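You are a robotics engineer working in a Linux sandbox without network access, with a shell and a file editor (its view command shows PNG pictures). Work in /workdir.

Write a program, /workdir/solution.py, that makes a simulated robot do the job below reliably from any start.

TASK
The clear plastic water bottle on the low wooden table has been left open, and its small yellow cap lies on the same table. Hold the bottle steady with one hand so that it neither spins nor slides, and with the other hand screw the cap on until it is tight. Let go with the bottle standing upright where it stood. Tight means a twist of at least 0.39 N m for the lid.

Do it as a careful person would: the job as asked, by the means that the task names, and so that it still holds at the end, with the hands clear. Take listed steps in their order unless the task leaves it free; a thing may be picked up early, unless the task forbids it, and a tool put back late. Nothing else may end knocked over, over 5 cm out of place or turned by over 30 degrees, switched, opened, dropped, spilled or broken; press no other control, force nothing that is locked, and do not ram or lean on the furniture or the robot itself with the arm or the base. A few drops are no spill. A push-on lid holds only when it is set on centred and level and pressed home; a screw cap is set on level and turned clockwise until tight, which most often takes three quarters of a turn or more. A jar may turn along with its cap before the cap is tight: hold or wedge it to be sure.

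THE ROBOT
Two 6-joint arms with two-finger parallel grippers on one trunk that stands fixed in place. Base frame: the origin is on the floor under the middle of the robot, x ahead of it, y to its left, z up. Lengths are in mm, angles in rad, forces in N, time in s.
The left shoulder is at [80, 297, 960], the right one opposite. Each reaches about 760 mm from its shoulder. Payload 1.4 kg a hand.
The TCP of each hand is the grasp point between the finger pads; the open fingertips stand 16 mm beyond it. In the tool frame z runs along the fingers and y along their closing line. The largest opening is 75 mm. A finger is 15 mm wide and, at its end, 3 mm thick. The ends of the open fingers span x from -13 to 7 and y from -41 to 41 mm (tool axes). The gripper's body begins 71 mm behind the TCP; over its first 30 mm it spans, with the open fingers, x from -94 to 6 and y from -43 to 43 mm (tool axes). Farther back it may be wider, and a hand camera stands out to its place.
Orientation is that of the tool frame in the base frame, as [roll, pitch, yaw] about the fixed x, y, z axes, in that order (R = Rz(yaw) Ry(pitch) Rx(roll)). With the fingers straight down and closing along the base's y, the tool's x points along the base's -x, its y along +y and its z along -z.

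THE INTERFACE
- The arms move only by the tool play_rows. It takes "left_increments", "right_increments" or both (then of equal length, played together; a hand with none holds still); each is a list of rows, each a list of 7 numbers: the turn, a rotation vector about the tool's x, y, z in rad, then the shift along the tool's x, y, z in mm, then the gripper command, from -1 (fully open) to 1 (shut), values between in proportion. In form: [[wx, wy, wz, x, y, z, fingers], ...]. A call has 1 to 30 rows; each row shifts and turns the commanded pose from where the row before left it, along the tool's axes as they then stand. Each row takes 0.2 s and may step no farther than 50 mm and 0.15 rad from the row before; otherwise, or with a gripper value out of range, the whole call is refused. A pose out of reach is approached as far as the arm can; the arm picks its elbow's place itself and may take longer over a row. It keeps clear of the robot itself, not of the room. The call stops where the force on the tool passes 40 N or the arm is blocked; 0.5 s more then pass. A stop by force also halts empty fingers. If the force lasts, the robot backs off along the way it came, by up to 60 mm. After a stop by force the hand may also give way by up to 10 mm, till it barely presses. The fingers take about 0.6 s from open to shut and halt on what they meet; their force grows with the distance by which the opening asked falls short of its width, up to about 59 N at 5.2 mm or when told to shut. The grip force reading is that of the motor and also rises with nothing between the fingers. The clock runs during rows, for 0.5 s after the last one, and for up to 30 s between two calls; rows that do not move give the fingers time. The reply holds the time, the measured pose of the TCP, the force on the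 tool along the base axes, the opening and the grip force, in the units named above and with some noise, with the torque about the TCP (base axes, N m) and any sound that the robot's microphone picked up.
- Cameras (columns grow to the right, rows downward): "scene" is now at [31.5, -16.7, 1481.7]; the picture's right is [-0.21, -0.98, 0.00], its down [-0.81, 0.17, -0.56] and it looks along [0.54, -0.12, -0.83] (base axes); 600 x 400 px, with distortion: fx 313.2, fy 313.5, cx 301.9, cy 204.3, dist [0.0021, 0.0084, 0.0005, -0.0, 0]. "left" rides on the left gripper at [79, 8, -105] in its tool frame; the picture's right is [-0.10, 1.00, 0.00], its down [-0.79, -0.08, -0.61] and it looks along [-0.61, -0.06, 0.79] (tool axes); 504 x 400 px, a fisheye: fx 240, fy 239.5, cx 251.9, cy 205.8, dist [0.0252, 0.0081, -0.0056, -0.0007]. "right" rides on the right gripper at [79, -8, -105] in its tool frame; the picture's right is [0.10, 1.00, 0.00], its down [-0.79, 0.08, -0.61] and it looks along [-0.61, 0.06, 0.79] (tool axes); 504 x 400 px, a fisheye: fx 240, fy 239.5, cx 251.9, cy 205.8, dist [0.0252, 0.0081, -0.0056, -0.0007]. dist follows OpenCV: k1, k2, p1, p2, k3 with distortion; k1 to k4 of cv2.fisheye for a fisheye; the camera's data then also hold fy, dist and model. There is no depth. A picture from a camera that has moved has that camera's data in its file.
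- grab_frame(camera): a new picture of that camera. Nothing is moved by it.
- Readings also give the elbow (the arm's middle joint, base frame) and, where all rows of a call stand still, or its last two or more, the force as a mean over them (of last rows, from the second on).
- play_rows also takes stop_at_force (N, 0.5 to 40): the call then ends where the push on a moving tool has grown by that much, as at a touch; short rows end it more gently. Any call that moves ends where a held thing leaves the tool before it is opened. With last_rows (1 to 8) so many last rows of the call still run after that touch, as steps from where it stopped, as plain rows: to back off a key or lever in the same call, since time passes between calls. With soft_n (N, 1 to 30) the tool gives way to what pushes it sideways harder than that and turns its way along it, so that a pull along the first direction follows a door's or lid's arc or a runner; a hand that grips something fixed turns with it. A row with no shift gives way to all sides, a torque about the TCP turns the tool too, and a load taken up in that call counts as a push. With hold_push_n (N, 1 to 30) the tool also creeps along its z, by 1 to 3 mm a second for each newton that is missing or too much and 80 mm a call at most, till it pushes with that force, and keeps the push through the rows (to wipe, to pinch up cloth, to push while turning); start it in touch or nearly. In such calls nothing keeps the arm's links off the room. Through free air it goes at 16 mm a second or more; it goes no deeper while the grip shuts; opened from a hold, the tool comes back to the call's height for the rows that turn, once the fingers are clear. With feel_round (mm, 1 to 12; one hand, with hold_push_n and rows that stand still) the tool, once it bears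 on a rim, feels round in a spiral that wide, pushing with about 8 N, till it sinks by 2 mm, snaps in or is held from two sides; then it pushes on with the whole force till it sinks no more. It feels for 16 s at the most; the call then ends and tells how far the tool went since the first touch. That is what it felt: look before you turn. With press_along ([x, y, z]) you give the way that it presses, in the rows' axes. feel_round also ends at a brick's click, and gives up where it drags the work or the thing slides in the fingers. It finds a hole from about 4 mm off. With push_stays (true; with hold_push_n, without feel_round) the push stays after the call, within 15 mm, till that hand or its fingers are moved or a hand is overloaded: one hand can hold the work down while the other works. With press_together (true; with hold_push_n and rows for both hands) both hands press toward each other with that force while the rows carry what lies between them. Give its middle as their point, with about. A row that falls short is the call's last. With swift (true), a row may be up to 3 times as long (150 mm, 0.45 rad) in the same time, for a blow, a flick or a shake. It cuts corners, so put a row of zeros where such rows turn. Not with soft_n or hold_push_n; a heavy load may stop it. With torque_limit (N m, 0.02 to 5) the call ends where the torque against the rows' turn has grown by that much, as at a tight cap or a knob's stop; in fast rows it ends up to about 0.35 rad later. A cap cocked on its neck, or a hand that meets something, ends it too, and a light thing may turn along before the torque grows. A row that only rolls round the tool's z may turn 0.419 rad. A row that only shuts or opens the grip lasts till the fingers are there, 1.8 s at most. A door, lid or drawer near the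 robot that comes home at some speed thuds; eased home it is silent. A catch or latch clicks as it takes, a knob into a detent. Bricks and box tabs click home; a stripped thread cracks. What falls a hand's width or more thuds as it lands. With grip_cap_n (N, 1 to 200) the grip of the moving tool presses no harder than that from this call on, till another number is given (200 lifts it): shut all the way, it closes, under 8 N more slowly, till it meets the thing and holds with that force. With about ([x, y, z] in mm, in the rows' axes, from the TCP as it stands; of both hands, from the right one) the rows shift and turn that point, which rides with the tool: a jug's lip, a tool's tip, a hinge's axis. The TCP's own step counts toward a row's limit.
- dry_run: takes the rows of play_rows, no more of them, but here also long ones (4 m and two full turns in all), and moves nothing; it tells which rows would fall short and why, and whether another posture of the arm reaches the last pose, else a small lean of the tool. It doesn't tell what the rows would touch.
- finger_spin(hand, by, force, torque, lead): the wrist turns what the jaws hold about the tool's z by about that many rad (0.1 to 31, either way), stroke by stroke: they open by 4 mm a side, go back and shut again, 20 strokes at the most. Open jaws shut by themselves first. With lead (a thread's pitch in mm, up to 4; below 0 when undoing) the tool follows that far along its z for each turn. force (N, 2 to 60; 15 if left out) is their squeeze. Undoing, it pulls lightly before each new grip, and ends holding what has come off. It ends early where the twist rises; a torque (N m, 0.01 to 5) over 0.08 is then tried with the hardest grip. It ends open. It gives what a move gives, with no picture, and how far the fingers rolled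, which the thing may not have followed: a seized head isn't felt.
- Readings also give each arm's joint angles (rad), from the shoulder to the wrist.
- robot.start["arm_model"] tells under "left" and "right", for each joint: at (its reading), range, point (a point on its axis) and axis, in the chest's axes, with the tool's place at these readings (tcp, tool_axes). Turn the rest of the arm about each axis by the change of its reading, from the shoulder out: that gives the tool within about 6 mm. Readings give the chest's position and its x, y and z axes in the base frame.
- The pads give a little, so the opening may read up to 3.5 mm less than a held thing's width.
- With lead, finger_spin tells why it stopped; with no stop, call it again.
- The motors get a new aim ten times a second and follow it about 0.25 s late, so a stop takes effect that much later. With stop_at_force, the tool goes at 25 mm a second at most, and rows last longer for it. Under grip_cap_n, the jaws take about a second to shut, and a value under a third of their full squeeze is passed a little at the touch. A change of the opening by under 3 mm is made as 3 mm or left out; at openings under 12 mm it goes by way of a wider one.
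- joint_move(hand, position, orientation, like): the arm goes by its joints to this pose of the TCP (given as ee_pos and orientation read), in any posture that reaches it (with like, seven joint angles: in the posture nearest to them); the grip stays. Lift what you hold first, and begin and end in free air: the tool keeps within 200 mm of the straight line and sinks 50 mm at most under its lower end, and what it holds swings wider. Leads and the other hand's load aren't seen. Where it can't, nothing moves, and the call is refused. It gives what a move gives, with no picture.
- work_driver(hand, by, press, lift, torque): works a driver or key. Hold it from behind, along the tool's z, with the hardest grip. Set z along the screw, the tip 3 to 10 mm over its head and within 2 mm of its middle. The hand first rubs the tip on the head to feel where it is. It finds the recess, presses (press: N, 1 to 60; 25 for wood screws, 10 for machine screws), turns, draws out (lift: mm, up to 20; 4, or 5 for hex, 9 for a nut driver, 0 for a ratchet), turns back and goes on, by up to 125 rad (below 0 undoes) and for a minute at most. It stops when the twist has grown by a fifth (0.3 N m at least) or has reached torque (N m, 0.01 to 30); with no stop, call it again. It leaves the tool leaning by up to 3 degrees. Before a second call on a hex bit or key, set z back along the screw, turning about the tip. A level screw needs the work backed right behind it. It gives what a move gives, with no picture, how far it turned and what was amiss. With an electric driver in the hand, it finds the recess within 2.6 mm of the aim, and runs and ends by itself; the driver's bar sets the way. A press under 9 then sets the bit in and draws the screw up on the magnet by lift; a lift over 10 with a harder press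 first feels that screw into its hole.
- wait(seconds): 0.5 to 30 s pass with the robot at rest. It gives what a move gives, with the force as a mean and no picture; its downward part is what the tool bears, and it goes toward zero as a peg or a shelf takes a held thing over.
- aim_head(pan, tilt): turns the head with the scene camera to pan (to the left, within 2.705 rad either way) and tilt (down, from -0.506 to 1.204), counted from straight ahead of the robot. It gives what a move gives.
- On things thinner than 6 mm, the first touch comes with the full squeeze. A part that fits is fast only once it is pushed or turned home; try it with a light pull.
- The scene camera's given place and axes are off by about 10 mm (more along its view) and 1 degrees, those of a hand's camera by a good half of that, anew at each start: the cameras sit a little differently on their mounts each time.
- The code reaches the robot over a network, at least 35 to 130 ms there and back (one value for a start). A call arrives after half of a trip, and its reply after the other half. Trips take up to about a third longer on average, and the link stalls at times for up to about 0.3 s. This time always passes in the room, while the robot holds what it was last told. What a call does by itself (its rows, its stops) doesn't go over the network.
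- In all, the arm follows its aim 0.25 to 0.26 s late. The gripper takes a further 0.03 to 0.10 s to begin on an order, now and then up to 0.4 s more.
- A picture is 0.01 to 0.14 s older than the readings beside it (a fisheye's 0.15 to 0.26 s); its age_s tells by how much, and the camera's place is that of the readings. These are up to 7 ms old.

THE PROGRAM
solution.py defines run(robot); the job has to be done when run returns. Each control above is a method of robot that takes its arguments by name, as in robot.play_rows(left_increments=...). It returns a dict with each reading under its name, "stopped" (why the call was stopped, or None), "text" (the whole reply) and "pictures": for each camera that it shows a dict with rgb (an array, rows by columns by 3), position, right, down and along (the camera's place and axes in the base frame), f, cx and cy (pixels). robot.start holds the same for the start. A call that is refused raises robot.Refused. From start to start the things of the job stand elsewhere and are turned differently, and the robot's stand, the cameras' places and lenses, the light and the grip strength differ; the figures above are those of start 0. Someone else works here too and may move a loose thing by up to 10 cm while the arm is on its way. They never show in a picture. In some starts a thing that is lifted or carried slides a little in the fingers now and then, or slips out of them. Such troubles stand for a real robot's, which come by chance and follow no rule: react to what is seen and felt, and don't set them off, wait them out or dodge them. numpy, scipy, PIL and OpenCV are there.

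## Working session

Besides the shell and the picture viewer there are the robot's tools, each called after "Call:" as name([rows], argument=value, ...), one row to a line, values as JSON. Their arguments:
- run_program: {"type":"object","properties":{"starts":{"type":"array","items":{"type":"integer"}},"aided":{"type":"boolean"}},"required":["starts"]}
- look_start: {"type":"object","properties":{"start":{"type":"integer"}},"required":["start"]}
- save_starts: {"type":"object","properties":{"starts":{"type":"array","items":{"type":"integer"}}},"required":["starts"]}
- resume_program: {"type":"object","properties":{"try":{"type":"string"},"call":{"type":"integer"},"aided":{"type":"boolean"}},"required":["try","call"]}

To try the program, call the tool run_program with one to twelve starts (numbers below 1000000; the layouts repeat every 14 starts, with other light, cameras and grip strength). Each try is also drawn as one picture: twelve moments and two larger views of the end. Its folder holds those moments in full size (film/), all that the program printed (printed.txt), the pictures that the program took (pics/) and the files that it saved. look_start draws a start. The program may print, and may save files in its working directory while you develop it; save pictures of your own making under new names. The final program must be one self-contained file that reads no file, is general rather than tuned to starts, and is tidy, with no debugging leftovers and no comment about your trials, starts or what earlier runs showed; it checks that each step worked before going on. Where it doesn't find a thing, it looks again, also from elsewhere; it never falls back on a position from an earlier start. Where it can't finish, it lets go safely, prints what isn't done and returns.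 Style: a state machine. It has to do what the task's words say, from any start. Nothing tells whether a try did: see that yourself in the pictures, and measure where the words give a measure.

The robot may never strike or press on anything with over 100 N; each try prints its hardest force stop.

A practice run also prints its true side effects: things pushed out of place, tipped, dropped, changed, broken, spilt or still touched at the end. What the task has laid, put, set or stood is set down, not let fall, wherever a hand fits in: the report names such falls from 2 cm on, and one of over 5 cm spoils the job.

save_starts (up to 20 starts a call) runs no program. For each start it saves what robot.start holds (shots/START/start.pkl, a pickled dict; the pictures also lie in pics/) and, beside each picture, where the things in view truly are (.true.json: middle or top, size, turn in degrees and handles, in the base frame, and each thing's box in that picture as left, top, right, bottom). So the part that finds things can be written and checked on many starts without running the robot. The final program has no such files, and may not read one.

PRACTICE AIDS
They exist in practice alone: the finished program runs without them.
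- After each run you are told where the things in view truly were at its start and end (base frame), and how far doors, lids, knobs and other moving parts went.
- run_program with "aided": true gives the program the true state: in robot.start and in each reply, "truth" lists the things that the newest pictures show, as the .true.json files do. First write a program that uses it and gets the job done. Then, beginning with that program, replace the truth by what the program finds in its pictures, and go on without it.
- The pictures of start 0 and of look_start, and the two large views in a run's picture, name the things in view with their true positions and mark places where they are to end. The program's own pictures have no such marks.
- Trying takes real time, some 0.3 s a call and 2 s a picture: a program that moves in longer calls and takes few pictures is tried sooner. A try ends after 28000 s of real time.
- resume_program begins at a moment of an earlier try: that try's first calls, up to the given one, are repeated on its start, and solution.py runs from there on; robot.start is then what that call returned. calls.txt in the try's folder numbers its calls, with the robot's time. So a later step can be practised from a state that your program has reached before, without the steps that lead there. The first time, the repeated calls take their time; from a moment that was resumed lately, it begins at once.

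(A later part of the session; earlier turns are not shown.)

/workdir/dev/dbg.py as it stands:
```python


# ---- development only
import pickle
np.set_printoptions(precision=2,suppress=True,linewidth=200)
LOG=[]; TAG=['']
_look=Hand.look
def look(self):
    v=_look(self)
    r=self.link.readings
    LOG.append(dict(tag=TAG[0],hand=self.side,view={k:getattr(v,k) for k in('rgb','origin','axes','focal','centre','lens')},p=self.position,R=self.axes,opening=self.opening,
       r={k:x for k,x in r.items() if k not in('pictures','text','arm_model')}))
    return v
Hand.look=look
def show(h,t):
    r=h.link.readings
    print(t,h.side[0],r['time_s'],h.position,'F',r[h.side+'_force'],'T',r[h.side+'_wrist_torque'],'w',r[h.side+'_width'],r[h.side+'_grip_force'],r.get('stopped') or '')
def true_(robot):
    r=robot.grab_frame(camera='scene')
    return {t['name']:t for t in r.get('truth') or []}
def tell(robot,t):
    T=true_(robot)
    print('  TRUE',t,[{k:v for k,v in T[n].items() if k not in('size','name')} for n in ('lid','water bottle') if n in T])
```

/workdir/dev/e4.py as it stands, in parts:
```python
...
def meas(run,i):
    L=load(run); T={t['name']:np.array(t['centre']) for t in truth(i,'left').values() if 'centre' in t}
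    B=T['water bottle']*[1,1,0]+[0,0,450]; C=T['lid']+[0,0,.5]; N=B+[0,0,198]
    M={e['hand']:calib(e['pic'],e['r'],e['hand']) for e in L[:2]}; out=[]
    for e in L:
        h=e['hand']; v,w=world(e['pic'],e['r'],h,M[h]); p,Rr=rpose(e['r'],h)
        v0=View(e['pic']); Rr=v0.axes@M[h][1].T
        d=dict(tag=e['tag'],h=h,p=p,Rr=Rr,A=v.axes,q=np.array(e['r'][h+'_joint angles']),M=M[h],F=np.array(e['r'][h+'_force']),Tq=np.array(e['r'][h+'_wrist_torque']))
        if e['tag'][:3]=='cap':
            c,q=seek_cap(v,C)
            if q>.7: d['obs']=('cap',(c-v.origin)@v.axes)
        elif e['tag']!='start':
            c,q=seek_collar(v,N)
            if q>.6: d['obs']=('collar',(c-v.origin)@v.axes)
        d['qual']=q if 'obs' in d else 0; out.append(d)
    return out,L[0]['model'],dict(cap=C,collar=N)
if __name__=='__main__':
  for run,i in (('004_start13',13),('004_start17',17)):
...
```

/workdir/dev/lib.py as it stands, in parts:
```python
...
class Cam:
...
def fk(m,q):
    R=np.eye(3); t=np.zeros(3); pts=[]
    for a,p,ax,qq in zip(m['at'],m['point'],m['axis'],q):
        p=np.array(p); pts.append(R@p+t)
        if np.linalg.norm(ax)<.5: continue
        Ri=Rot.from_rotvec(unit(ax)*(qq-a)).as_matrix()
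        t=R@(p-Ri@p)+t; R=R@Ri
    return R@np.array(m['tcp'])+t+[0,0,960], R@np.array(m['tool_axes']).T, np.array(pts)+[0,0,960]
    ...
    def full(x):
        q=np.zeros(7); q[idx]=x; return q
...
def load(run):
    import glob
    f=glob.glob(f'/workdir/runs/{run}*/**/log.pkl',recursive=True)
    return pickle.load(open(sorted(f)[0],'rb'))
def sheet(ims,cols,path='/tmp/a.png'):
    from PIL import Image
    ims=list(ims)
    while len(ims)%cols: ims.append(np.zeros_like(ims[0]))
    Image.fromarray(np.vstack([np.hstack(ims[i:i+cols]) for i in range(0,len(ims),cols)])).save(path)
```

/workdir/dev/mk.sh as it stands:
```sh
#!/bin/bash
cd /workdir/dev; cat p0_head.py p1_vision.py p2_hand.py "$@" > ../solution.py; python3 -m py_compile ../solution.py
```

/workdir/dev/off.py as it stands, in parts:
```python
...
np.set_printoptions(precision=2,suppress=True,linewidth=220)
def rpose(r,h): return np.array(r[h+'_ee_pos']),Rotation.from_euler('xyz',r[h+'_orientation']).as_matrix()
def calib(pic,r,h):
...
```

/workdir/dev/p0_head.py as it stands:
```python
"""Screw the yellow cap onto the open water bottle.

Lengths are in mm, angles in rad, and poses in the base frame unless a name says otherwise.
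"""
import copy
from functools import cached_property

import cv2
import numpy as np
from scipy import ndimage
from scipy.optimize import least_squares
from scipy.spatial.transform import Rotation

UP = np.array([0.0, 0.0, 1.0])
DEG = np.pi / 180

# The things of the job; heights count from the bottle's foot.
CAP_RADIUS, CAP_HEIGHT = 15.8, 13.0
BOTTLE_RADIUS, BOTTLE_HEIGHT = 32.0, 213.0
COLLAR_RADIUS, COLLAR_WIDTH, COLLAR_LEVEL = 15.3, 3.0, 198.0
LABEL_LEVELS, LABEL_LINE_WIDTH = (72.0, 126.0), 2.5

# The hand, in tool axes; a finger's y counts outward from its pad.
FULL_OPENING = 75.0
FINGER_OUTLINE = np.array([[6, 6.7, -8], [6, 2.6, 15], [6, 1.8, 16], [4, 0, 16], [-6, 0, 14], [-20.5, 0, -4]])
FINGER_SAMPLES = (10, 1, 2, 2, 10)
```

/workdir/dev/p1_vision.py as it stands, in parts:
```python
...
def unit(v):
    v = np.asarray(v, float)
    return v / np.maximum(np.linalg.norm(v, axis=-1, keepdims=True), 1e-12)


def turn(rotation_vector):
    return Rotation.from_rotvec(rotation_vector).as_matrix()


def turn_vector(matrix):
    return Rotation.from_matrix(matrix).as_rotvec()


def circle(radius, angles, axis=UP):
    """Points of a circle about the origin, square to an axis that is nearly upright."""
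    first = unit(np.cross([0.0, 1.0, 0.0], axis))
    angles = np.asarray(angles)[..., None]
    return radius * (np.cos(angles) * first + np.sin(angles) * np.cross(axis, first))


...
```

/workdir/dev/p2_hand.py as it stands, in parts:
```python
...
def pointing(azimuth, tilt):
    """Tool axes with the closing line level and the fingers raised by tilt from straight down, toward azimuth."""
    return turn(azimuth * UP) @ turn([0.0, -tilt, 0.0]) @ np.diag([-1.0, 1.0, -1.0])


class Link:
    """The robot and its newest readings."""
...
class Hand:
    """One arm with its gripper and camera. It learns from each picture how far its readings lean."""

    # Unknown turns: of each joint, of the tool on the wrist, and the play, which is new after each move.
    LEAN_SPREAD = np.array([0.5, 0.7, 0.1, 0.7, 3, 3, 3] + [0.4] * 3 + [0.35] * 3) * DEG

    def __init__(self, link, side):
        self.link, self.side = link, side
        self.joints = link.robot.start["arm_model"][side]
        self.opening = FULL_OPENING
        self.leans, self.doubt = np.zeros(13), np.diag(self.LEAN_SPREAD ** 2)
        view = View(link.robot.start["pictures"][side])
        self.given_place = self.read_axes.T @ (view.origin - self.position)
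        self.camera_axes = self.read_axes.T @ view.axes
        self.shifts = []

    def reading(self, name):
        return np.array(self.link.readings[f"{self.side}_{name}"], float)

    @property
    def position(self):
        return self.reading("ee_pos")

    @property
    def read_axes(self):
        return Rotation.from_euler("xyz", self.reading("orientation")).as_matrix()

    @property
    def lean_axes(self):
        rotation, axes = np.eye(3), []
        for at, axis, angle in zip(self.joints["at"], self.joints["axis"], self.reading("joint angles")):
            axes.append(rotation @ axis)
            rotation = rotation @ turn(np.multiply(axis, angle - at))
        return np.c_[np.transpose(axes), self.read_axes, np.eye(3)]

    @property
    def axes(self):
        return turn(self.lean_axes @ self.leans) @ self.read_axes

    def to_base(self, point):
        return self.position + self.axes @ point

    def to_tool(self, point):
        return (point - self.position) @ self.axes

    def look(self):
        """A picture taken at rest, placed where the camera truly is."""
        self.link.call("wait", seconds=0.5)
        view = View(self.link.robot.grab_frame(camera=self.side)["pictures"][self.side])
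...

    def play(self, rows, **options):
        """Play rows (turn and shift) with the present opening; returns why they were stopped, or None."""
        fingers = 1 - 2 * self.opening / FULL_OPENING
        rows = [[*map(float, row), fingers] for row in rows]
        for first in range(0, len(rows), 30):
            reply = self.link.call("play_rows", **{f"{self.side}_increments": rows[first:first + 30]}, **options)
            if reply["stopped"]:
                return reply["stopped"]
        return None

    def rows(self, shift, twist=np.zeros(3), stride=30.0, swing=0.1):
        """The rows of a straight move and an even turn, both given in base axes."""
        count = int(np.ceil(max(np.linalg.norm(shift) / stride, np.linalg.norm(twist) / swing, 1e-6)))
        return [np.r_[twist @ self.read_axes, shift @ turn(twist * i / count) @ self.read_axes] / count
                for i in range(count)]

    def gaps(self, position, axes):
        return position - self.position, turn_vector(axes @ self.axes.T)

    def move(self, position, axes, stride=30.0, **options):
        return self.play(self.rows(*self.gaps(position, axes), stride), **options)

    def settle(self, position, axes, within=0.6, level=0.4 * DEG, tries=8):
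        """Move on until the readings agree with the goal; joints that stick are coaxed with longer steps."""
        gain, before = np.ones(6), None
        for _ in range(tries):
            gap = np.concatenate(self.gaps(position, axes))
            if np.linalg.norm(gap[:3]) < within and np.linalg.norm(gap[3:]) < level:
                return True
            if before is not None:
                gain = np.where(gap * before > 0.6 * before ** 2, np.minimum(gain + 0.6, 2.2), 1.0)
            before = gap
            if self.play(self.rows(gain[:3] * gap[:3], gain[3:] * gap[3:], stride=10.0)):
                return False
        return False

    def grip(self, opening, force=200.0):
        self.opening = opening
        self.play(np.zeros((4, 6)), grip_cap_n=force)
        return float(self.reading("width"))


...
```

View /tmp/a.png

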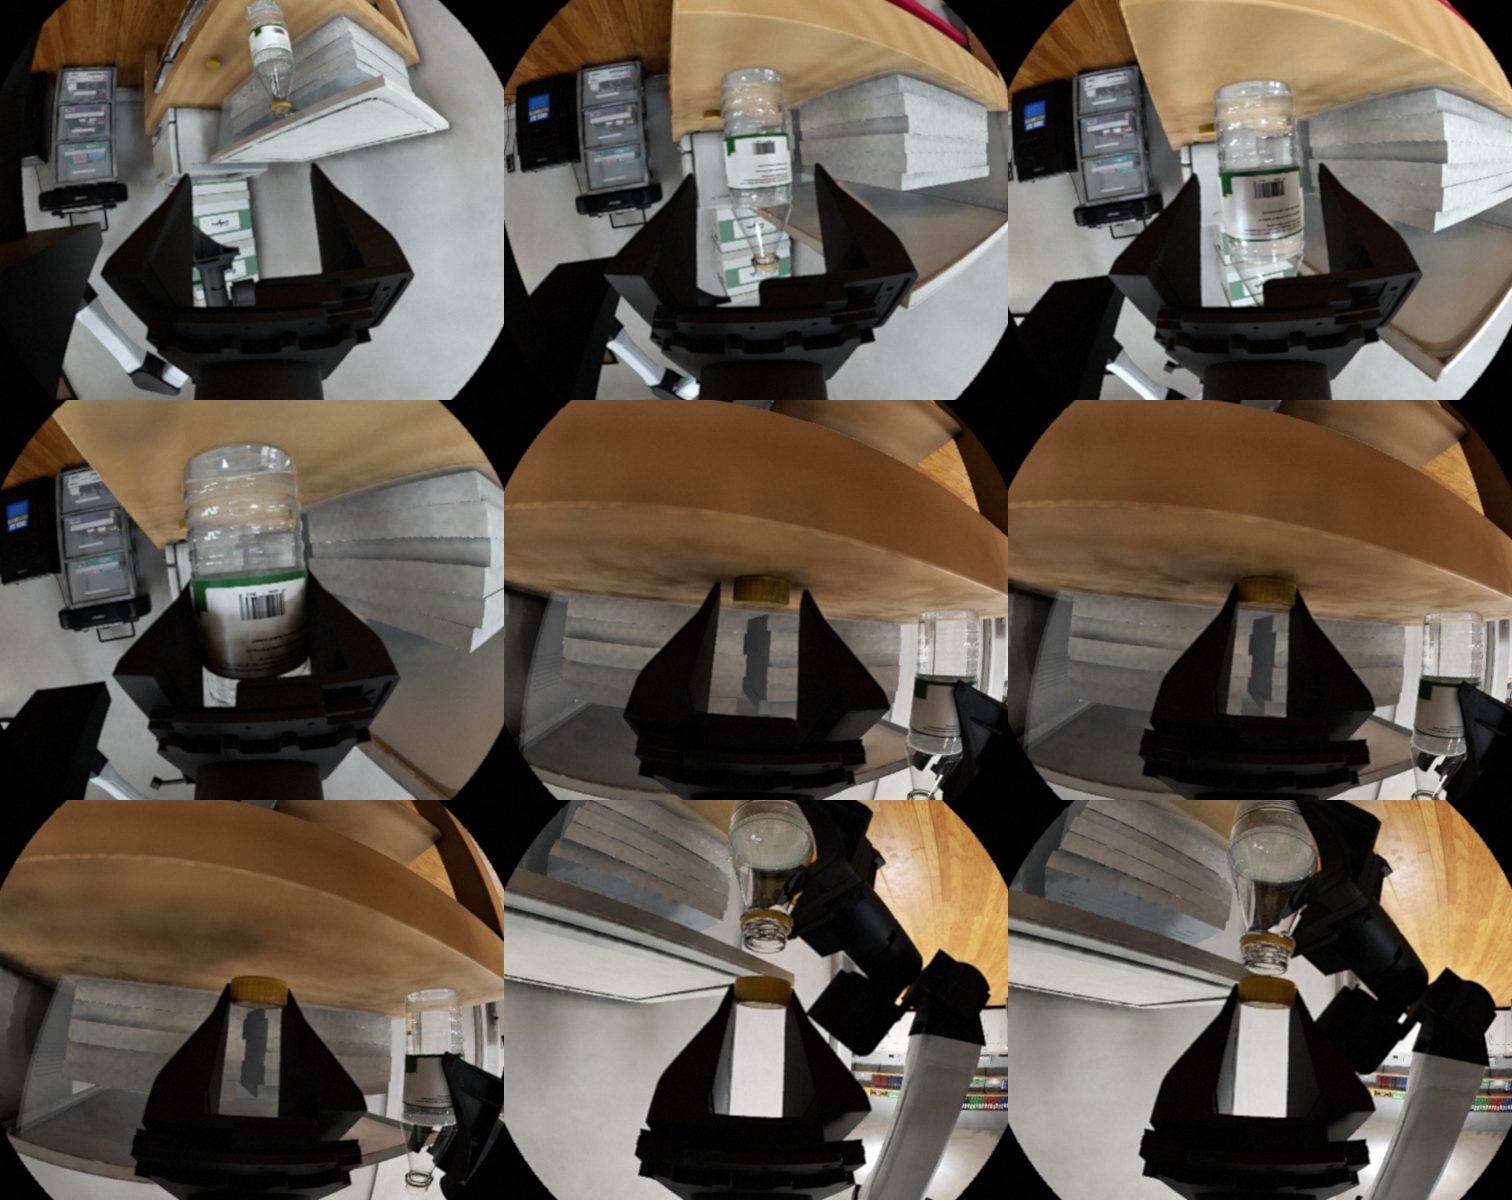

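```bash
cd /workdir/dev; cat >> dbg.py <<'E'
CALLS=[]
_call=Link.call
def call(self,control,**a):
    r=_call(self,control,**a)
    CALLS.append((TAG[0],control,a,{k:x for k,x in r.items() if k not in('pictures','arm_model')}))
    return r
Link.call=call
def dump(robot):
    pickle.dump(LOG,open('log.pkl','wb'))
    pickle.dump(({k:x for k,x in robot.start.items() if k!='pictures'},CALLS),open('calls.pkl','wb'))
E
cat > x4.py <<'E'
def run(robot):
    try: go(robot)
    finally: dump(robot)
def go(robot):
    link=Link(robot); L=Hand(link,'left'); R=Hand(link,'right')
    rng=np.random.default_rng(int(robot.start['left_ee_pos'][0]*10))
    for H,p,O in ((R,[400,20,720],pointing(45*DEG,45*DEG)),(R,[330,-100,520],pointing(10*DEG,45*DEG)),(L,[330,260,600],pointing(-68*DEG,65*DEG))):
        TAG[0]='go'; H.move(np.array(p)+[0,0,150.],O); H.move(np.array(p),O); TAG[0]='id'
        for k in range(4):
            s=unit(rng.normal(size=3))*rng.uniform(3,6); w=unit(rng.normal(size=3))*rng.uniform(.5,1.2)*DEG
            for sg in (1,1,1,1,-1,-1,-1,-1,-1,-1,-1,-1,1,1,1,1):
                H.play([np.r_[w,s]*sg])
            link.call('wait',seconds=2)
        TAG[0]='go'; H.move(np.array(p)+[0,0,200.],O)
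E
./mk.sh dbg.py x4.py
```

```text
(no output)
```

Call:
run_program(starts=[13,3], aided=true)

```text
start 13: the program ran to its end; ended at 202 s after 213 calls; force stops 0; side effects: none; picture: runs/006_start13/film.png
truly, at the start (base frame, mm): water bottle middle [450.0, 70.0, 556.0], turned 69.0 degrees; lid middle [440.0, -120.0, 456.0], turned 180.0 degrees; storage bin lid middle [722.0, -85.0, 645.0], turned 180.0 degrees; printer front door middle [411.0, -555.0, 598.0], turned to -0.0 degrees (shut 0.0, open 88.0)
truly, at the end (base frame, mm): water bottle middle [450.0, 70.0, 556.0], turned 69.0 degrees; lid middle [440.0, -120.0, 456.0], turned 180.0 degrees; storage bin lid middle [722.0, -85.0, 645.0], turned 180.0 degrees; paper bundle middle [723.0, -207.0, 564.0], turned -88.0 degrees; storage bin middle [722.0, -85.0, 550.0], turned 180.0 degrees; paper bundle middle [723.0, -205.0, 540.0], turned -89.0 degrees; paper bundle middle [724.0, 38.0, 566.0], turned -88.0 degrees; paper bundle middle [721.0, 38.0, 546.0], turned -90.0 degrees; paper bundle middle [720.0, -206.0, 515.0], turned -91.0 degrees
truly, parts that move: printer front door turns from 0 (shut) to 88 (open) degrees: -0 at the start, -0 to -0 on the way, -0 at the end

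start 3: the program ran to its end; ended at 211 s after 213 calls; force stops 0; side effects: none; picture: runs/006_start3/film.png
truly, at the start (base frame, mm): water bottle middle [491.0, 176.0, 556.0], turned 158.0 degrees; lid middle [490.0, -70.0, 456.0], turned 180.0 degrees; storage bin lid middle [772.0, -35.0, 645.0], turned 180.0 degrees
truly, at the end (base frame, mm): water bottle middle [491.0, 176.0, 556.0], turned 158.0 degrees; lid middle [490.0, -70.0, 456.0], turned 180.0 degrees
truly, parts that move: printer front door turns from 0 (shut) to 88 (open) degrees: -0 at the start, -0 to -0 on the way, -0 at the end
```

```bash
cd /workdir/dev; cat > e8.py <<'E'
from lib import *
import sys, matplotlib; matplotlib.use('Agg'); import matplotlib.pyplot as plt
IDX=[0,1,3,4,5,6]
def jac(m,q):
    R=np.eye(3); ax=[]
    for a,x,qq in zip(m['at'],m['axis'],q):
        ax.append(R@x); R=R@Rot.from_rotvec(np.array(x)*(qq-a)).as_matrix()
    p,_,pts=fk(m,q); ax=np.array(ax)
    return np.r_[np.cross(ax,p-pts).T,ax.T][:,IDX]
def lags(run,h):
    st,C=pickle.load(open(f'/workdir/runs/{run}/calls.pkl','rb')); m=st['arm_model'][h]
    p=np.array(st[h+'_ee_pos']); R=Rot.from_euler('xyz',st[h+'_orientation']).as_matrix(); out=[]
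    for tag,c,a,r in C:
        rows=a.get(h+'_increments')
        if rows is None: continue
        for q in rows:
            p=p+R@q[3:6]; R=R@Rot.from_rotvec(q[:3]).as_matrix()
        pm=np.array(r[h+'_ee_pos']); Rm=Rot.from_euler('xyz',r[h+'_orientation']).as_matrix(); q=np.array(r[h+'_joint angles'])
        e=np.r_[p-pm,Rot.from_matrix(R@Rm.T).as_rotvec()]
        out.append((tag,q[IDX],np.linalg.solve(jac(m,q),e),e))
    return out
if __name__=='__main__':
    fig,ax=plt.subplots(6,6,figsize=(18,13)); k=0
    for run in ('006_start13','006_start3'):
        o=[x for x in lags(run,'right') if x[0]=='id']; ol=[x for x in lags(run,'left') if x[0]=='id']
        for seg in (o[:64],o[64:],ol):
            q=np.degrees([x[1] for x in seg]); l=np.degrees([x[2] for x in seg])
            for j in range(6): ax[k,j].plot(q[:,j]+l[:,j],l[:,j],'.-')
            k+=1
    plt.tight_layout(); plt.savefig('/tmp/a.png',dpi=85)
E
python3 e8.py
```

```text
Traceback (most recent call last):
  File "/workdir/dev/e8.py", line 2, in <module>
    import sys, matplotlib; matplotlib.use('Agg'); import matplotlib.pyplot as plt
    ^^^^^^^^^^^^^^^^^^^^^^
ModuleNotFoundError: No module named 'matplotlib'
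```

View /tmp/a.png

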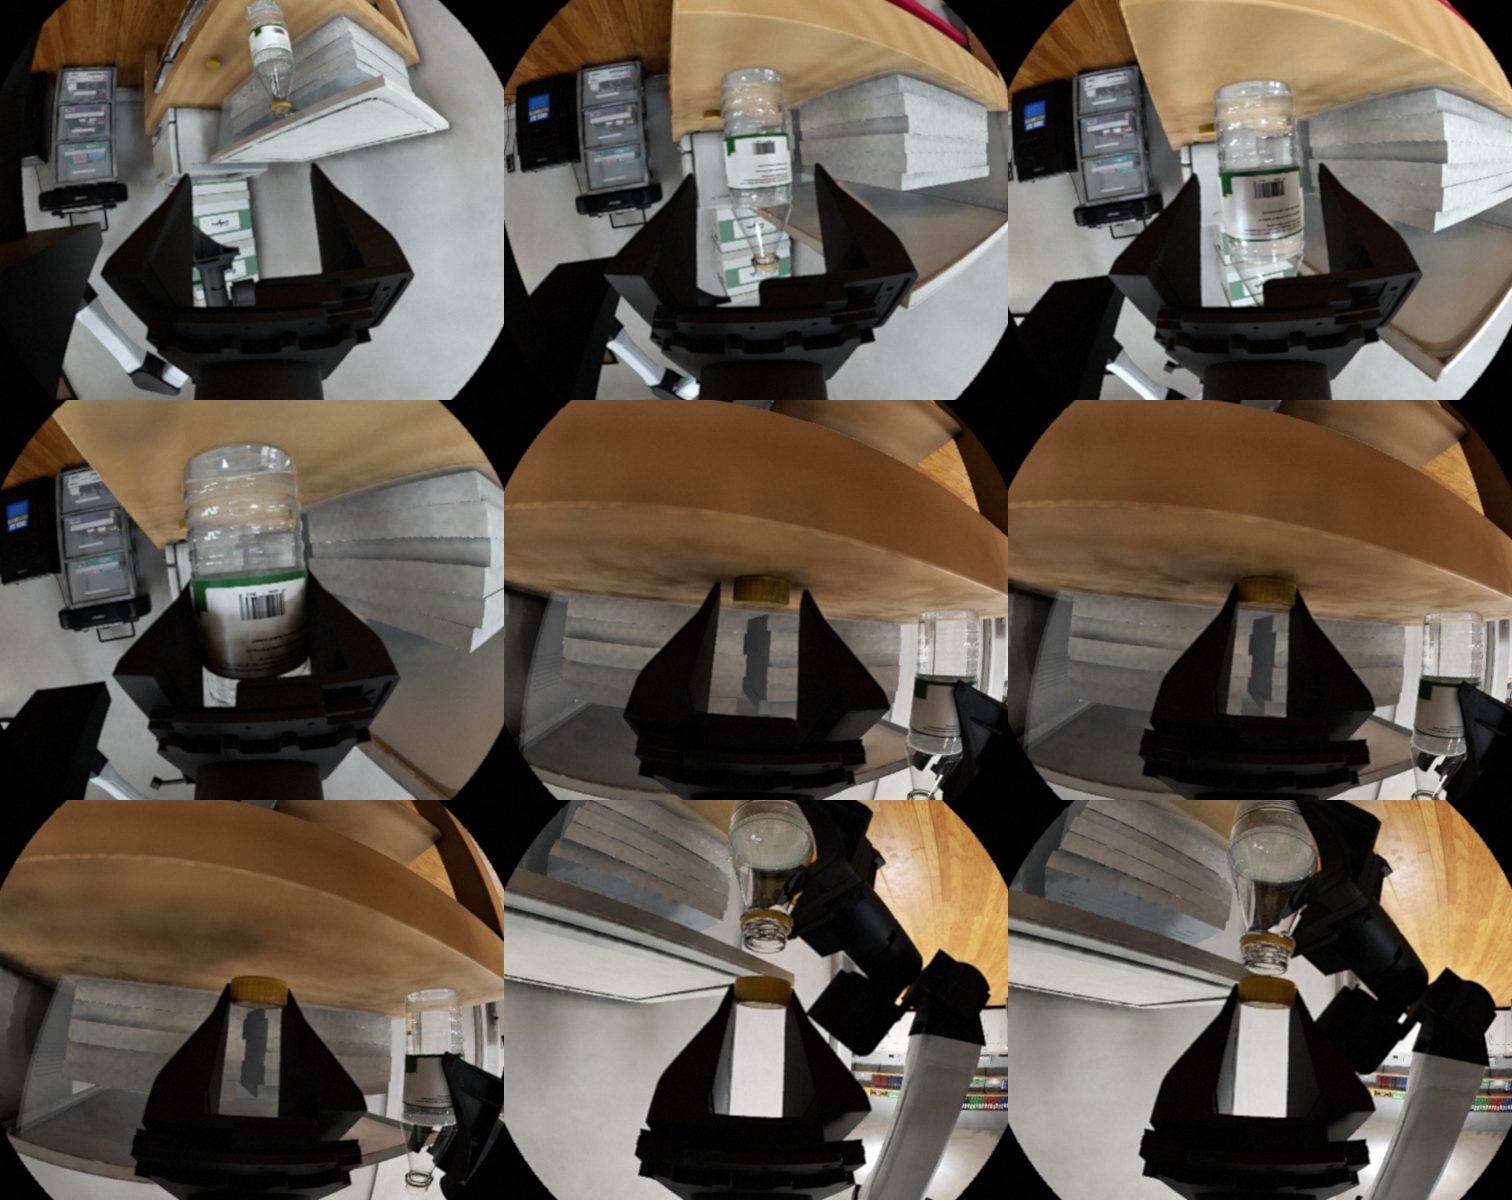

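```bash
cd /workdir/dev; cat >> lib.py <<'E'
def plot(x,y,w=250,h=170,yr=None,title=''):
    im=np.full((h,w,3),255,'uint8'); x=np.array(x,float); y=np.array(y,float)
    if y.ndim==1: y=y[:,None]
    x0,x1=x.min(),x.max()+1e-9; y0,y1=yr or (y.min(),y.max()+1e-9)
    for k in range(y.shape[1]):
        col=[(0,0,200),(200,0,0),(0,150,0),(0,0,0)][k%4]
        P=np.c_[8+(x-x0)/(x1-x0)*(w-16),h-8-(y[:,k]-y0)/(y1-y0)*(h-28)].round().astype(np.int32)
        cv2.polylines(im,[P],False,col,1,cv2.LINE_AA)
        for p in P: cv2.circle(im,tuple(p),2,col,-1)
    cv2.putText(im,f'{title} x{x1-x0:.1f} y{y0:.2f}..{y1:.2f}',(3,12),0,.42,(0,0,0),1,cv2.LINE_AA); cv2.rectangle(im,(0,0),(w-1,h-1),(150,150,150))
    return im
E
python3 - <<'E'
s=open('e8.py').read()
s=s.replace("import sys, matplotlib; matplotlib.use('Agg'); import matplotlib.pyplot as plt\n","")
s=s.replace("fig,ax=plt.subplots(6,6,figsize=(18,13)); k=0","ims=[]; k=0").replace("ax[k,j].plot(q[:,j]+l[:,j],l[:,j],'.-')","ims.append(plot(q[:,j]+l[:,j],l[:,j]))").replace("plt.tight_layout(); plt.savefig('/tmp/a.png',dpi=85)","sheet(ims,6)")
open('e8.py','w').write(s)
E
python3 e8.py
```

```text
(no output)
```

View /tmp/a.png

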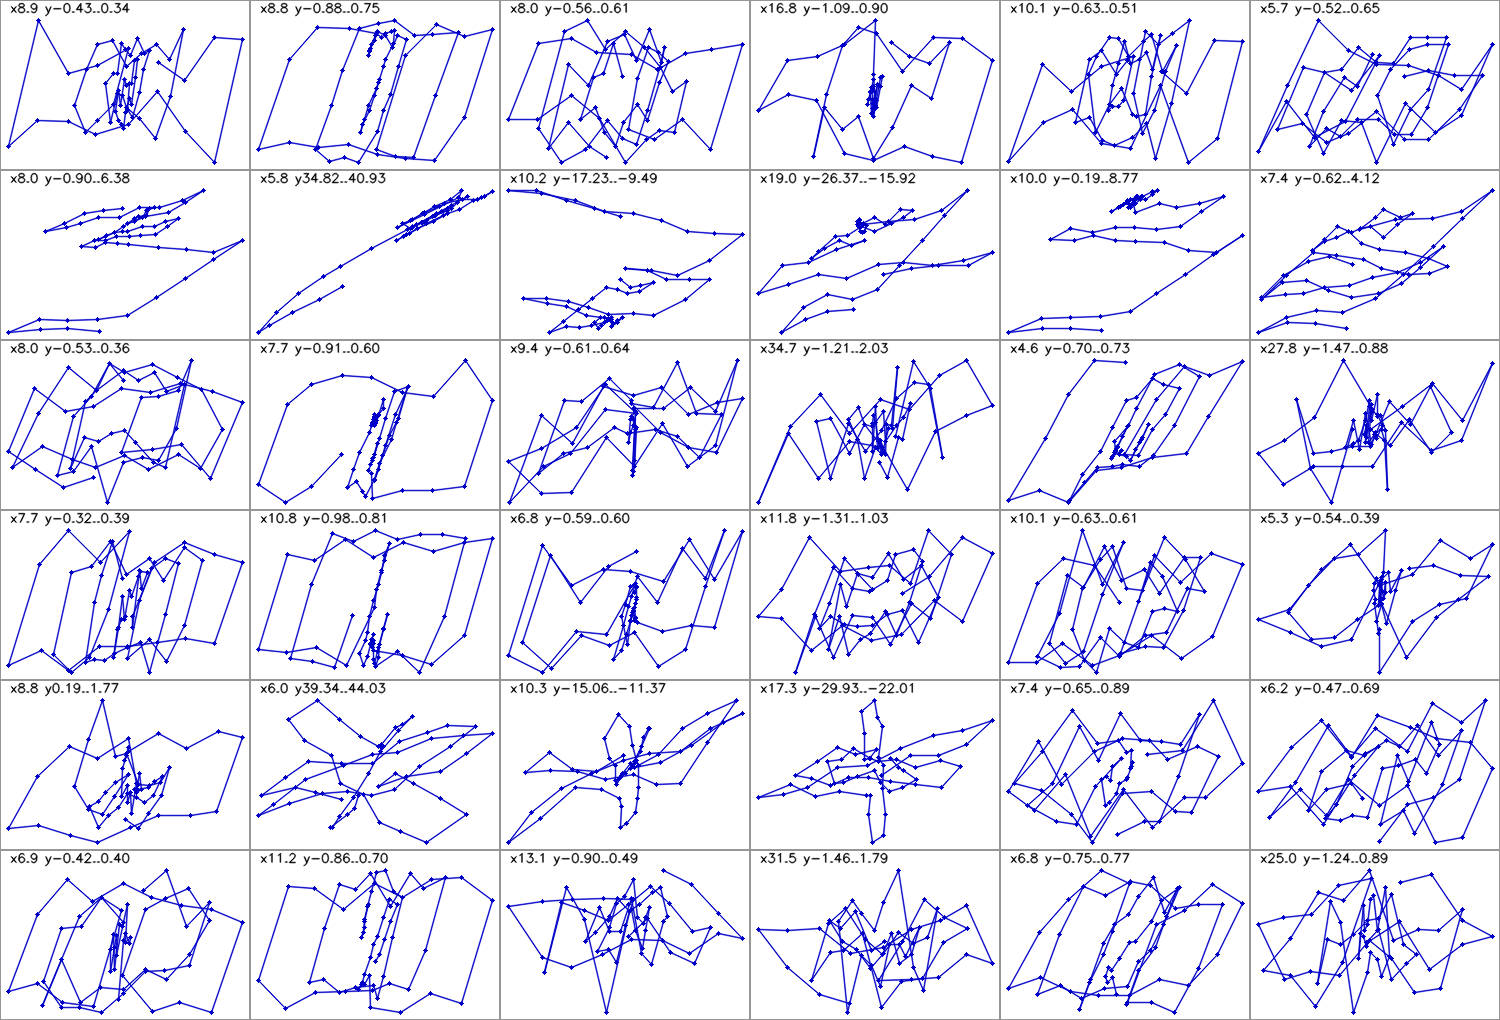

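```bash
cd /workdir/dev; cat > /tmp/q.py <<'E'
import sys; sys.path.insert(0,'/workdir/dev')
from e8 import *
np.set_printoptions(precision=2,suppress=True,linewidth=200)
st,C=pickle.load(open('/workdir/runs/006_start13/calls.pkl','rb'))
print(st['arm_model']['right']['range'])
go=[c for c in C if c[0]=='go']
for c in go[3:5]: print(c[3]['text'][:900]); print()
o=[x for x in lags('006_start13','right')]
for x in o[:36]: print(x[0],np.degrees(x[1]),np.degrees(x[2]),x[3][:3],np.degrees(x[3][3:]))
E
python3 /tmp/q.py
```

```text
[[-2.58309, 3.01942], [-1.53589, 2.05949], [0.0, 0.0], [0.03491, 3.05433], [-1.53589, 1.53589], [0.03491, 3.10669], [-2.05949, 2.05949]]
time_s: 69.7
left_ee_pos: [369.6, 137.2, 882.8]
left_orientation: [3.121, -0.009, 3.133]
left_force: [0.6, -0.6, -0.8]
left_wrist_torque: [0.09, 0.03, -0.06]
left_width: 75.1
left_grip_force: 0.1
left_joint angles: [0.44, 0.517, 0.0, 1.564, 1.079, 1.587, 0.431]
left_elbow: [196.1, 236.2, 1190.0]
right_ee_pos: [329.7, -94.2, 673.9]
right_orientation: [3.128, 0.787, -2.967]
right_force: [0.5, 0.7, 4.8]
right_wrist_torque: [-0.08, 0.06, 0.05]
right_width: 75.1
right_grip_force: 0.1
right_joint angles: [0.796, 0.862, 0.0, 2.532, -0.946, 1.983, 0.464]
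right_elbow: [214.0, -141.9, 1131.9]
right joints allow a turn about the tool's z of: [0.349, -0.349]
chest position: [0.1, 0.0, 959.8]
chest axes: [[1.0, 0.0, 0.0], [0.0, 1.0, 0.0], [0.0, 0.0, 1.0]]

time_s: 70.5
left_ee_pos: [369.6, 137.2, 882.8]
left_orientation: [3.121, -0.009, 3.133]
left_force: [0.8, -1.0, -0.5]
left_wrist_torque: [0.1, 0.04, -0.04]
left_width: 75.1
left_grip_force: 0.1
left_joint angles: [0.44, 0.517, 0.0, 1.564, 1.079, 1.587, 0.431]
left_elbow: [196.1, 236.2, 1190.0]
right_ee_pos: [326.9, -98.3, 656.2]
right_orientation: [3.136, 0.78, -2.964]
right_force: [-0.1, 0.7, 3.2]
right_wrist_torque: [-0.07, 0.09, -0.03]
right_width: 75.1
right_grip_force: 0.0
right_joint angles: [0.794, 0.946, 0.0, 2.517, -1.004, 1.983, 0.464]
right_elbow: [223.9, -132.9, 1114.0]
right hand out of reach, approached as far as the arm can: row 1 (row 1: the arm would meet the robot's body; short by 10.0 mm and 0.0 rad)
right joints allow a turn about the tool's z of: [0.0, 0.0]
chest position: [0.1, 0.0, 959.8]
chest axes: [[1.0, 0.0, 0.0], [0.0, 1.0, 0.0], [0.0, 0.0, 1.0]]

go [ 42.51  20.28 114.88  -0.69  88.92  -1.32] [ 0.31  0.8   0.22 -0.51 -0.41 -0.23] [-2.9  2.2 -6.3] [-0.24  0.45  0.77]
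go [ 43.09  46.12 120.21 -30.88  87.89  -1.38] [ 0.19  0.78 -0.59 -0.07  0.22 -0.3 ] [ 0.54  1.39 -3.28] [-0.34 -0.17  0.25]
id [ 44.29  46.18 119.69 -30.42  89.32  -1.2 ] [ 0.11  0.57 -0.52  0.6   0.11  0.18] [-1.    0.02 -3.58] [-0.42  0.51 -0.1 ]
id [ 45.38  46.12 119.   -28.99  90.58  -0.69] [ 0.01  0.48 -0.43  0.4  -0.07  0.24] [-0.53  0.18 -2.73] [-0.16  0.47 -0.11]
id [ 46.29  46.12 118.09 -27.39  91.39   0.  ] [ 0.25  0.4  -0.23  0.3   0.35  0.2 ] [-1.54  0.05 -2.74] [-0.41  0.23 -0.14]
id [ 47.38  46.12 117.63 -26.3   92.59   0.69] [ 0.23  0.39 -0.44  0.6   0.34  0.19] [-1.14  0.35 -2.39] [-0.47  0.28 -0.14]
id [ 46.98  46.12 117.63 -26.81  92.3    0.4 ] [-0.43  0.34  0.25 -0.2  -0.44 -0.09] [-0.06 -3.47 -3.38] [-0.11  0.46 -0.07]
id [ 45.72  46.12 118.49 -28.42  91.21  -0.11] [-0.27  0.42  0.07 -0.   -0.63 -0.33] [-1.17 -2.07 -3.63] [-0.2   0.51  0.41]
id [ 44.4   46.18 118.77 -29.22  89.38  -0.69] [-0.04  0.52  0.44 -0.59 -0.01 -0.33] [-1.96 -2.75 -4.63] [-0.41  0.1   0.2 ]
id [ 43.49  46.18 119.29 -30.08  88.58  -1.6 ] [-0.22  0.62  0.49 -1.04 -0.51 -0.1 ] [-1.63 -2.1  -4.58] [0.16 0.26 0.21]
id [ 42.28  46.52 119.92 -31.8   87.32  -2.12] [-0.28  0.58  0.29 -0.45 -0.47 -0.28] [-1.48 -2.83 -4.68] [-0.18  0.39  0.26]
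id [ 41.2   46.93 120.09 -32.77  85.77  -2.58] [-0.21  0.43  0.54 -0.62 -0.2  -0.36] [-1.82 -3.44 -4.23] [-0.3   0.17  0.19]
id [ 39.99  46.98 120.78 -34.38  84.63  -3.32] [-0.2   0.57  0.27 -0.32 -0.31 -0.2 ] [-1.94 -2.82 -4.82] [-0.27  0.43  0.16]
id [ 39.02  47.38 120.78 -34.49  83.42  -3.9 ] [-0.34  0.52  0.38 -1.   -0.62 -0.25] [-0.54 -1.98 -3.16] [0.27 0.06 0.28]
id [ 39.48  47.38 120.78 -34.38  84.11  -3.78] [ 0.34  0.22  0.21 -0.13  0.16  0.26] [-3.26  0.55 -2.37] [-0.15  0.3   0.04]
id [ 40.91  47.38 120.72 -33.92  85.6   -3.21] [ 0.05 -0.1  -0.13  0.56 -0.06  0.22] [-0.96  0.21 -0.03] [-0.08  0.39 -0.06]
id [ 42.    47.33 120.61 -33.    86.69  -2.41] [ 0.09 -0.29 -0.41  0.81  0.15  0.07] [0.86 1.29 2.07] [-0.11  0.04 -0.06]
id [ 43.09  47.33 120.09 -31.68  88.01  -2.01] [ 0.19 -0.53 -0.36  0.72  0.22  0.36] [1.   2.5  3.91] [ 0.18 -0.05 -0.23]
id [ 42.8   46.98 119.4  -29.22  87.89  -2.29] [-0.12 -0.88 -0.21  0.19 -0.13 -0.19] [3.98 2.71 7.27] [ 0.6  -0.69  0.11]
id [ 42.28  46.41 118.89 -27.5   87.72  -2.92] [-0.2  -0.83 -0.45  0.66 -0.17 -0.31] [4.29 2.07 6.84] [ 0.36 -0.52  0.15]
id [ 41.88  45.89 118.2  -25.38  87.49  -3.9 ] [-0.27 -0.87 -0.56  0.65 -0.18 -0.02] [5.22 2.47 7.73] [ 0.61 -0.5  -0.14]
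id [ 41.31  45.21 117.11 -22.92  87.32  -4.18] [-0.12 -0.73 -0.27  0.33 -0.21 -0.43] [3.39 2.03 6.13] [ 0.36 -0.6   0.34]
id [ 41.6   45.32 117.23 -23.72  87.32  -4.01] [ 0.08 -0.23  0.52 -1.09 -0.01  0.11] [0.3  1.23 1.81] [ 0.58 -0.53 -0.  ]
id [ 41.88  45.32 117.91 -25.9   87.38  -3.78] [ 0.21  0.17  0.61 -1.    0.17  0.65] [-2.37  0.17 -1.8 ] [ 0.36  0.06 -0.38]
id [ 42.4   45.49 118.77 -28.07  87.49  -2.81] [ 0.23  0.66  0.37 -0.86  0.34  0.4 ] [-2.61 -0.73 -4.79] [-0.1   0.16 -0.29]
id [ 43.09  46.12 119.29 -30.08  87.89  -2.01] [ 0.09  0.71  0.52 -1.06  0.17  0.28] [-2.62 -1.79 -5.36] [-0.07  0.19 -0.23]
id [ 43.6   46.7  120.09 -32.31  88.29  -1.2 ] [ 0.16  0.75  0.38 -0.95  0.2   0.28] [-2.6  -1.2  -5.21] [-0.09  0.18 -0.18]
id [ 44.12  47.61 120.78 -35.01  88.52  -0.4 ] [ 0.21  0.57  0.23 -0.21  0.25  0.2 ] [-3.25 -1.57 -4.94] [-0.43  0.4  -0.11]
id [ 44.69  48.3  121.41 -37.13  88.92   0.29] [ 0.13  0.59  0.03 -0.13  0.12  0.08] [-2.17 -1.09 -4.36] [-0.36  0.33 -0.01]
id [ 45.09  49.22 121.81 -39.08  88.98   0.69] [ 0.29  0.61  0.11 -0.35  0.39  0.45] [-2.77 -0.56 -4.35] [-0.22  0.32 -0.3 ]
id [ 44.92  49.1  121.81 -37.7   88.92   0.52] [-0.07 -0.11 -0.31  0.34  0.06 -0.14] [1.8  0.57 1.32] [-0.04 -0.16 -0.03]
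id [ 44.58  48.99 121.3  -35.58  88.98   0.  ] [-0.3  -0.83 -0.3   0.4  -0.24 -0.27] [4.59 1.84 6.61] [ 0.49 -0.53  0.06]
id [ 43.89  48.3  120.89 -33.8   88.58  -0.97] [-0.19 -0.81 -0.37  0.56 -0.26 -0.03] [3.72 2.46 6.43] [ 0.54 -0.33  0.01]
id [ 43.32  47.5  120.38 -31.91  88.41  -1.2 ] [-0.13 -0.73 -0.56  0.9  -0.24 -0.52] [3.57 2.32 5.86] [ 0.14 -0.42  0.41]
id [ 43.09  47.5  119.12 -31.28  87.72  -1.89] [-0.07  0.34 -0.2   0.15 -0.03 -0.19] [ 0.03 -0.78 -2.16] [-0.27  0.13  0.09]
id [ 42.91  48.3  117.97 -30.71  87.32  -2.41] [-0.06  0.7  -0.01 -0.29 -0.16 -0.18] [-1.34 -1.47 -4.78] [-0.28  0.28  0.18]
```

```bash
cd /workdir/dev; cat > /tmp/q.py <<'E'
import sys; sys.path.insert(0,'/workdir/dev')
from e8 import *
np.set_printoptions(precision=2,suppress=True,linewidth=200)
ims=[]
for run in ('006_start13','006_start3'):
  st,C=pickle.load(open(f'/workdir/runs/{run}/calls.pkl','rb'))
  for h in ('right','left'):
    o=lags(run,h); rs=[c[3] for c in C if h+'_increments' in c[2]]; m=st['arm_model'][h]
    tau=np.array([jac(m,r[h+'_joint angles']).T@np.r_[np.array(r[h+'_force'])/1000,r[h+'_wrist_torque']] for r in rs])[2:66]
    l=np.array([x[2] for x in o])[2:66]
    for j in range(6):
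        k=np.polyfit(l[:,j],tau[:,j],1); res=(tau[:,j]-np.polyval(k,l[:,j]))
        print(run,h,j,'K',round(k[0],1),'off deg',round(np.degrees(k[1]/k[0]),2),'res deg',round(np.degrees(res.std()/abs(k[0])),2),'lag sd',round(np.degrees(l[:,j].std()),2),'tau sd',tau[:,j].std().round(2))
        ims.append(plot(np.degrees(l[:,j]),tau[:,j]))
sheet(ims,6)
print([c[3]['text'] for c in C if c[1]=='wait'][0])
E
python3 /tmp/q.py
```

```text
006_start13 right 0 K -63.3 off deg 0.02 res deg 0.22 lag sd 0.18 tau sd 0.31
006_start13 right 1 K -76.9 off deg -0.03 res deg 0.43 lag sd 0.56 tau sd 0.94
006_start13 right 2 K -102.6 off deg -0.04 res deg 0.28 lag sd 0.34 tau sd 0.79
006_start13 right 3 K 25.5 off deg 0.13 res deg 0.66 lag sd 0.47 tau sd 0.36
006_start13 right 4 K 9.5 off deg 0.0 res deg 0.51 lag sd 0.31 tau sd 0.1
006_start13 right 5 K -12.1 off deg -0.01 res deg 0.23 lag sd 0.3 tau sd 0.08
006_start13 left 0 K -61.3 off deg 0.04 res deg 0.28 lag sd 0.24 tau sd 0.4
006_start13 left 1 K -64.9 off deg 0.17 res deg 0.35 lag sd 0.38 tau sd 0.59
006_start13 left 2 K -18.1 off deg 0.04 res deg 1.06 lag sd 0.27 tau sd 0.35
006_start13 left 3 K 0.9 off deg -0.44 res deg 9.46 lag sd 0.67 tau sd 0.15
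006_start13 left 4 K -6.4 off deg -0.55 res deg 2.47 lag sd 0.37 tau sd 0.28
006_start13 left 5 K -0.8 off deg 0.33 res deg 2.97 lag sd 0.43 tau sd 0.04
006_start3 right 0 K -65.0 off deg -0.04 res deg 0.26 lag sd 0.21 tau sd 0.38
006_start3 right 1 K -59.2 off deg -0.14 res deg 0.46 lag sd 0.6 tau sd 0.78
006_start3 right 2 K -89.1 off deg -0.02 res deg 0.32 lag sd 0.28 tau sd 0.66
006_start3 right 3 K 1.2 off deg 2.65 res deg 13.56 lag sd 0.55 tau sd 0.29
006_start3 right 4 K 8.0 off deg 0.0 res deg 0.82 lag sd 0.36 tau sd 0.12
006_start3 right 5 K -6.0 off deg -0.0 res deg 0.52 lag sd 0.19 tau sd 0.06
006_start3 left 0 K -39.8 off deg 0.01 res deg 0.51 lag sd 0.23 tau sd 0.39
006_start3 left 1 K -71.3 off deg -0.06 res deg 0.32 lag sd 0.49 tau sd 0.73
006_start3 left 2 K -25.6 off deg 0.02 res deg 0.69 lag sd 0.26 tau sd 0.33
006_start3 left 3 K 4.4 off deg 0.04 res deg 1.97 lag sd 0.65 tau sd 0.16
006_start3 left 4 K -5.7 off deg -0.72 res deg 3.62 lag sd 0.45 tau sd 0.36
006_start3 left 5 K -2.1 off deg 0.09 res deg 1.16 lag sd 0.49 tau sd 0.05
time_s: 20.8
left_ee_pos: [379.2, 236.0, 843.4]
left_orientation: [3.138, 0.012, -3.142]
left_force: [-0.5, -0.4, 0.5]
left_mean force: [-0.31, 0.14, -0.01]
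left_wrist_torque: [0.03, -0.03, 0.01]
left_width: 74.9
left_grip_force: 0.1
left_joint angles: [0.176, 0.469, 0.0, 1.798, 0.862, 1.576, 0.178]
left_elbow: [197.0, 274.9, 1195.0]
right_ee_pos: [398.2, 22.9, 718.6]
right_orientation: [-3.135, 0.792, -2.333]
right_force: [1.3, 1.0, -2.8]
right_mean force: [1.13, 1.13, -3.11]
right_wrist_torque: [0.03, -0.04, 0.06]
right_width: 74.9
right_grip_force: 0.1
right_joint angles: [0.756, 0.808, 0.0, 2.093, -0.552, 1.541, -0.037]
right_elbow: [213.1, -155.1, 1141.8]
chest position: [0.0, -0.2, 960.0]
chest axes: [[1.0, 0.0, 0.0], [0.0, 1.0, 0.0], [0.0, 0.0, 1.0]]
```

```bash
cd /workdir/dev; python3 - <<'E'
s=open('p2_hand.py').read()
s=s.replace('''    LEAN_SPREAD = np.array([0.5, 0.7, 0.1, 0.7, 3, 3, 3] + [0.4] * 3 + [0.35] * 3) * DEG
''','''    LEAN_SPREAD = np.array([0.5, 0.7, 0.1, 0.7, 3, 3, 3] + [0.4] * 3 + [0.35] * 3) * DEG
    # How far friction keeps each joint behind its command.
    DEAD_BANDS = np.array([0.18, 0.62, 0.0, 0.33, 0.35, 0.22, 0.2]) * DEG
''')
s=s.replace('''        self.shifts = []

''','''        self.shifts = []
        self.aim = self.position, self.read_axes

''',1)
a=s.index('    @property\n    def lean_axes'); b=s.index('    @property\n    def axes')
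s=s[:a]+'''    @property
    def jacobian(self):
        """The tool's shift and turn for a turn of each joint."""
        rotation, shift, points, axes = np.eye(3), np.zeros(3), [], []
        for at, point, axis, angle in zip(self.joints["at"], self.joints["point"], self.joints["axis"],
                                          self.reading("joint angles")):
            points.append(rotation @ point + shift)
            axes.append(rotation @ axis)
            rotation = rotation @ turn(np.multiply(axis, angle - at))
            shift = points[-1] - rotation @ point
        return np.c_[np.cross(axes, rotation @ self.joints["tcp"] + shift - points), axes].T

    @property
    def lean_axes(self):
        return np.c_[self.jacobian[3:], self.read_axes, np.eye(3)]

    @property
    def lag(self):
        """The shift and turn by which the tool trails its command."""
        return np.r_[self.aim[0] - self.position, turn_vector(self.aim[1] @ self.read_axes.T)]

'''+s[b:]
a=s.index('    def play('); b=s.index('    def grip(')
s=s[:a]+'''    def play(self, rows, **options):
        """Play rows (turn and shift) with the present opening; returns why they ended early, or None."""
        fingers = 1 - 2 * self.opening / FULL_OPENING
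        for first in range(0, len(rows), 30):
            part = rows[first:first + 30]
            increments = {f"{self.side}_increments": [[*map(float, row), fingers] for row in part]}
            reply = self.link.call("play_rows", **increments, **options)
            ended = reply["stopped"] or ("out of reach" if "out of reach" in reply["text"] else None)
            if ended:
                self.aim = self.position, self.read_axes
                return ended
            for row in part:
                self.aim = self.aim[0] + self.aim[1] @ row[3:], self.aim[1] @ turn(row[:3])
        return None

    def rows(self, steps):
        """Rows for these steps, each a shift and a turn in base axes."""
        axes, rows = self.aim[1], []
        for step in steps:
            rows.append(np.r_[step[3:] @ axes, step[:3] @ axes])
            axes = turn(step[3:]) @ axes
        return rows

    def gap(self, position, axes):
        return np.r_[position - self.position, turn_vector(axes @ self.axes.T)]

    def take_up(self, motion):
        """The step that takes up the dead band of each joint that this motion turns."""
        jacobian = self.jacobian
        travel, lag = (np.linalg.lstsq(jacobian, x, rcond=None)[0] for x in (motion, self.lag))
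        slack = np.maximum(self.DEAD_BANDS - np.sign(travel) * lag, 0)
        step = jacobian @ (slack * np.clip(travel / (0.1 * DEG), -1, 1))
        return step / max(1.0, np.linalg.norm(step[:3]) / 30, np.linalg.norm(step[3:]) / 0.1)

    def shift(self, motion, stride=30.0, **options):
        count = int(np.ceil(max(np.linalg.norm(motion[:3]) / stride, np.linalg.norm(motion[3:]) / 0.1, 1e-6)))
        return self.play(self.rows([self.take_up(motion)] + [motion / count] * count), **options)

    def move(self, position, axes, stride=30.0, **options):
        return self.shift(self.gap(position, axes), stride, **options)

    def settle(self, position, axes, within=0.6, level=0.5 * DEG, tries=6):
        """Move on until the readings agree with the goal; returns how far off it stays."""
        for _ in range(tries):
            gap = self.gap(position, axes)
            if np.linalg.norm(gap[3:]) < level:
                if np.linalg.norm(gap[:3]) < within:
                    break
                gap[3:] = 0
            if self.shift(gap, stride=5.0):
                break
        return float(np.linalg.norm(position - self.position))

'''+s[b:]
open('p2_hand.py','w').write(s)
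E
cat > x4.py <<'E'
def run(robot):
    try: go(robot)
    finally: dump(robot)
def go(robot):
    link=Link(robot); L=Hand(link,'left'); R=Hand(link,'right')
    rng=np.random.default_rng(int(robot.start['left_ee_pos'][0]*10))
    B=Hand.DEAD_BANDS.copy()
    for H,p,O in ((R,[440,40,720],pointing(45*DEG,45*DEG)),(R,[420,-130,520],pointing(10*DEG,45*DEG))):
        p=np.array(p,float)
        TAG[0]='go'; print(H.move(p+[0,0,150.],O),H.move(p,O)); TAG[0]='id'
        for f in (0,.7,1,1.25):
            H.DEAD_BANDS=B*f; E=[]
            if f==0: H.take_up=lambda m:np.zeros(6)
            elif 'take_up' in H.__dict__: del H.take_up
            for k in range(7):
                g=p+rng.normal(size=3)*3; e=[]
                for i in range(4):
                    gap=H.gap(g,O)
                    if np.linalg.norm(gap[3:])<.5*DEG: gap[3:]=0
                    H.shift(gap,5); gap=H.gap(g,O); e.append([np.linalg.norm(gap[:3]),np.linalg.norm(gap[3:])/DEG])
                E.append(e)
            E=np.array(E); print(f,'rms',np.sqrt((E**2).mean(0)).T.ravel(),'max',E.max(0)[:,0])
        TAG[0]='go'; H.move(p+[0,0,200.],O)
E
./mk.sh dbg.py x4.py
```

```text
(no output)
```

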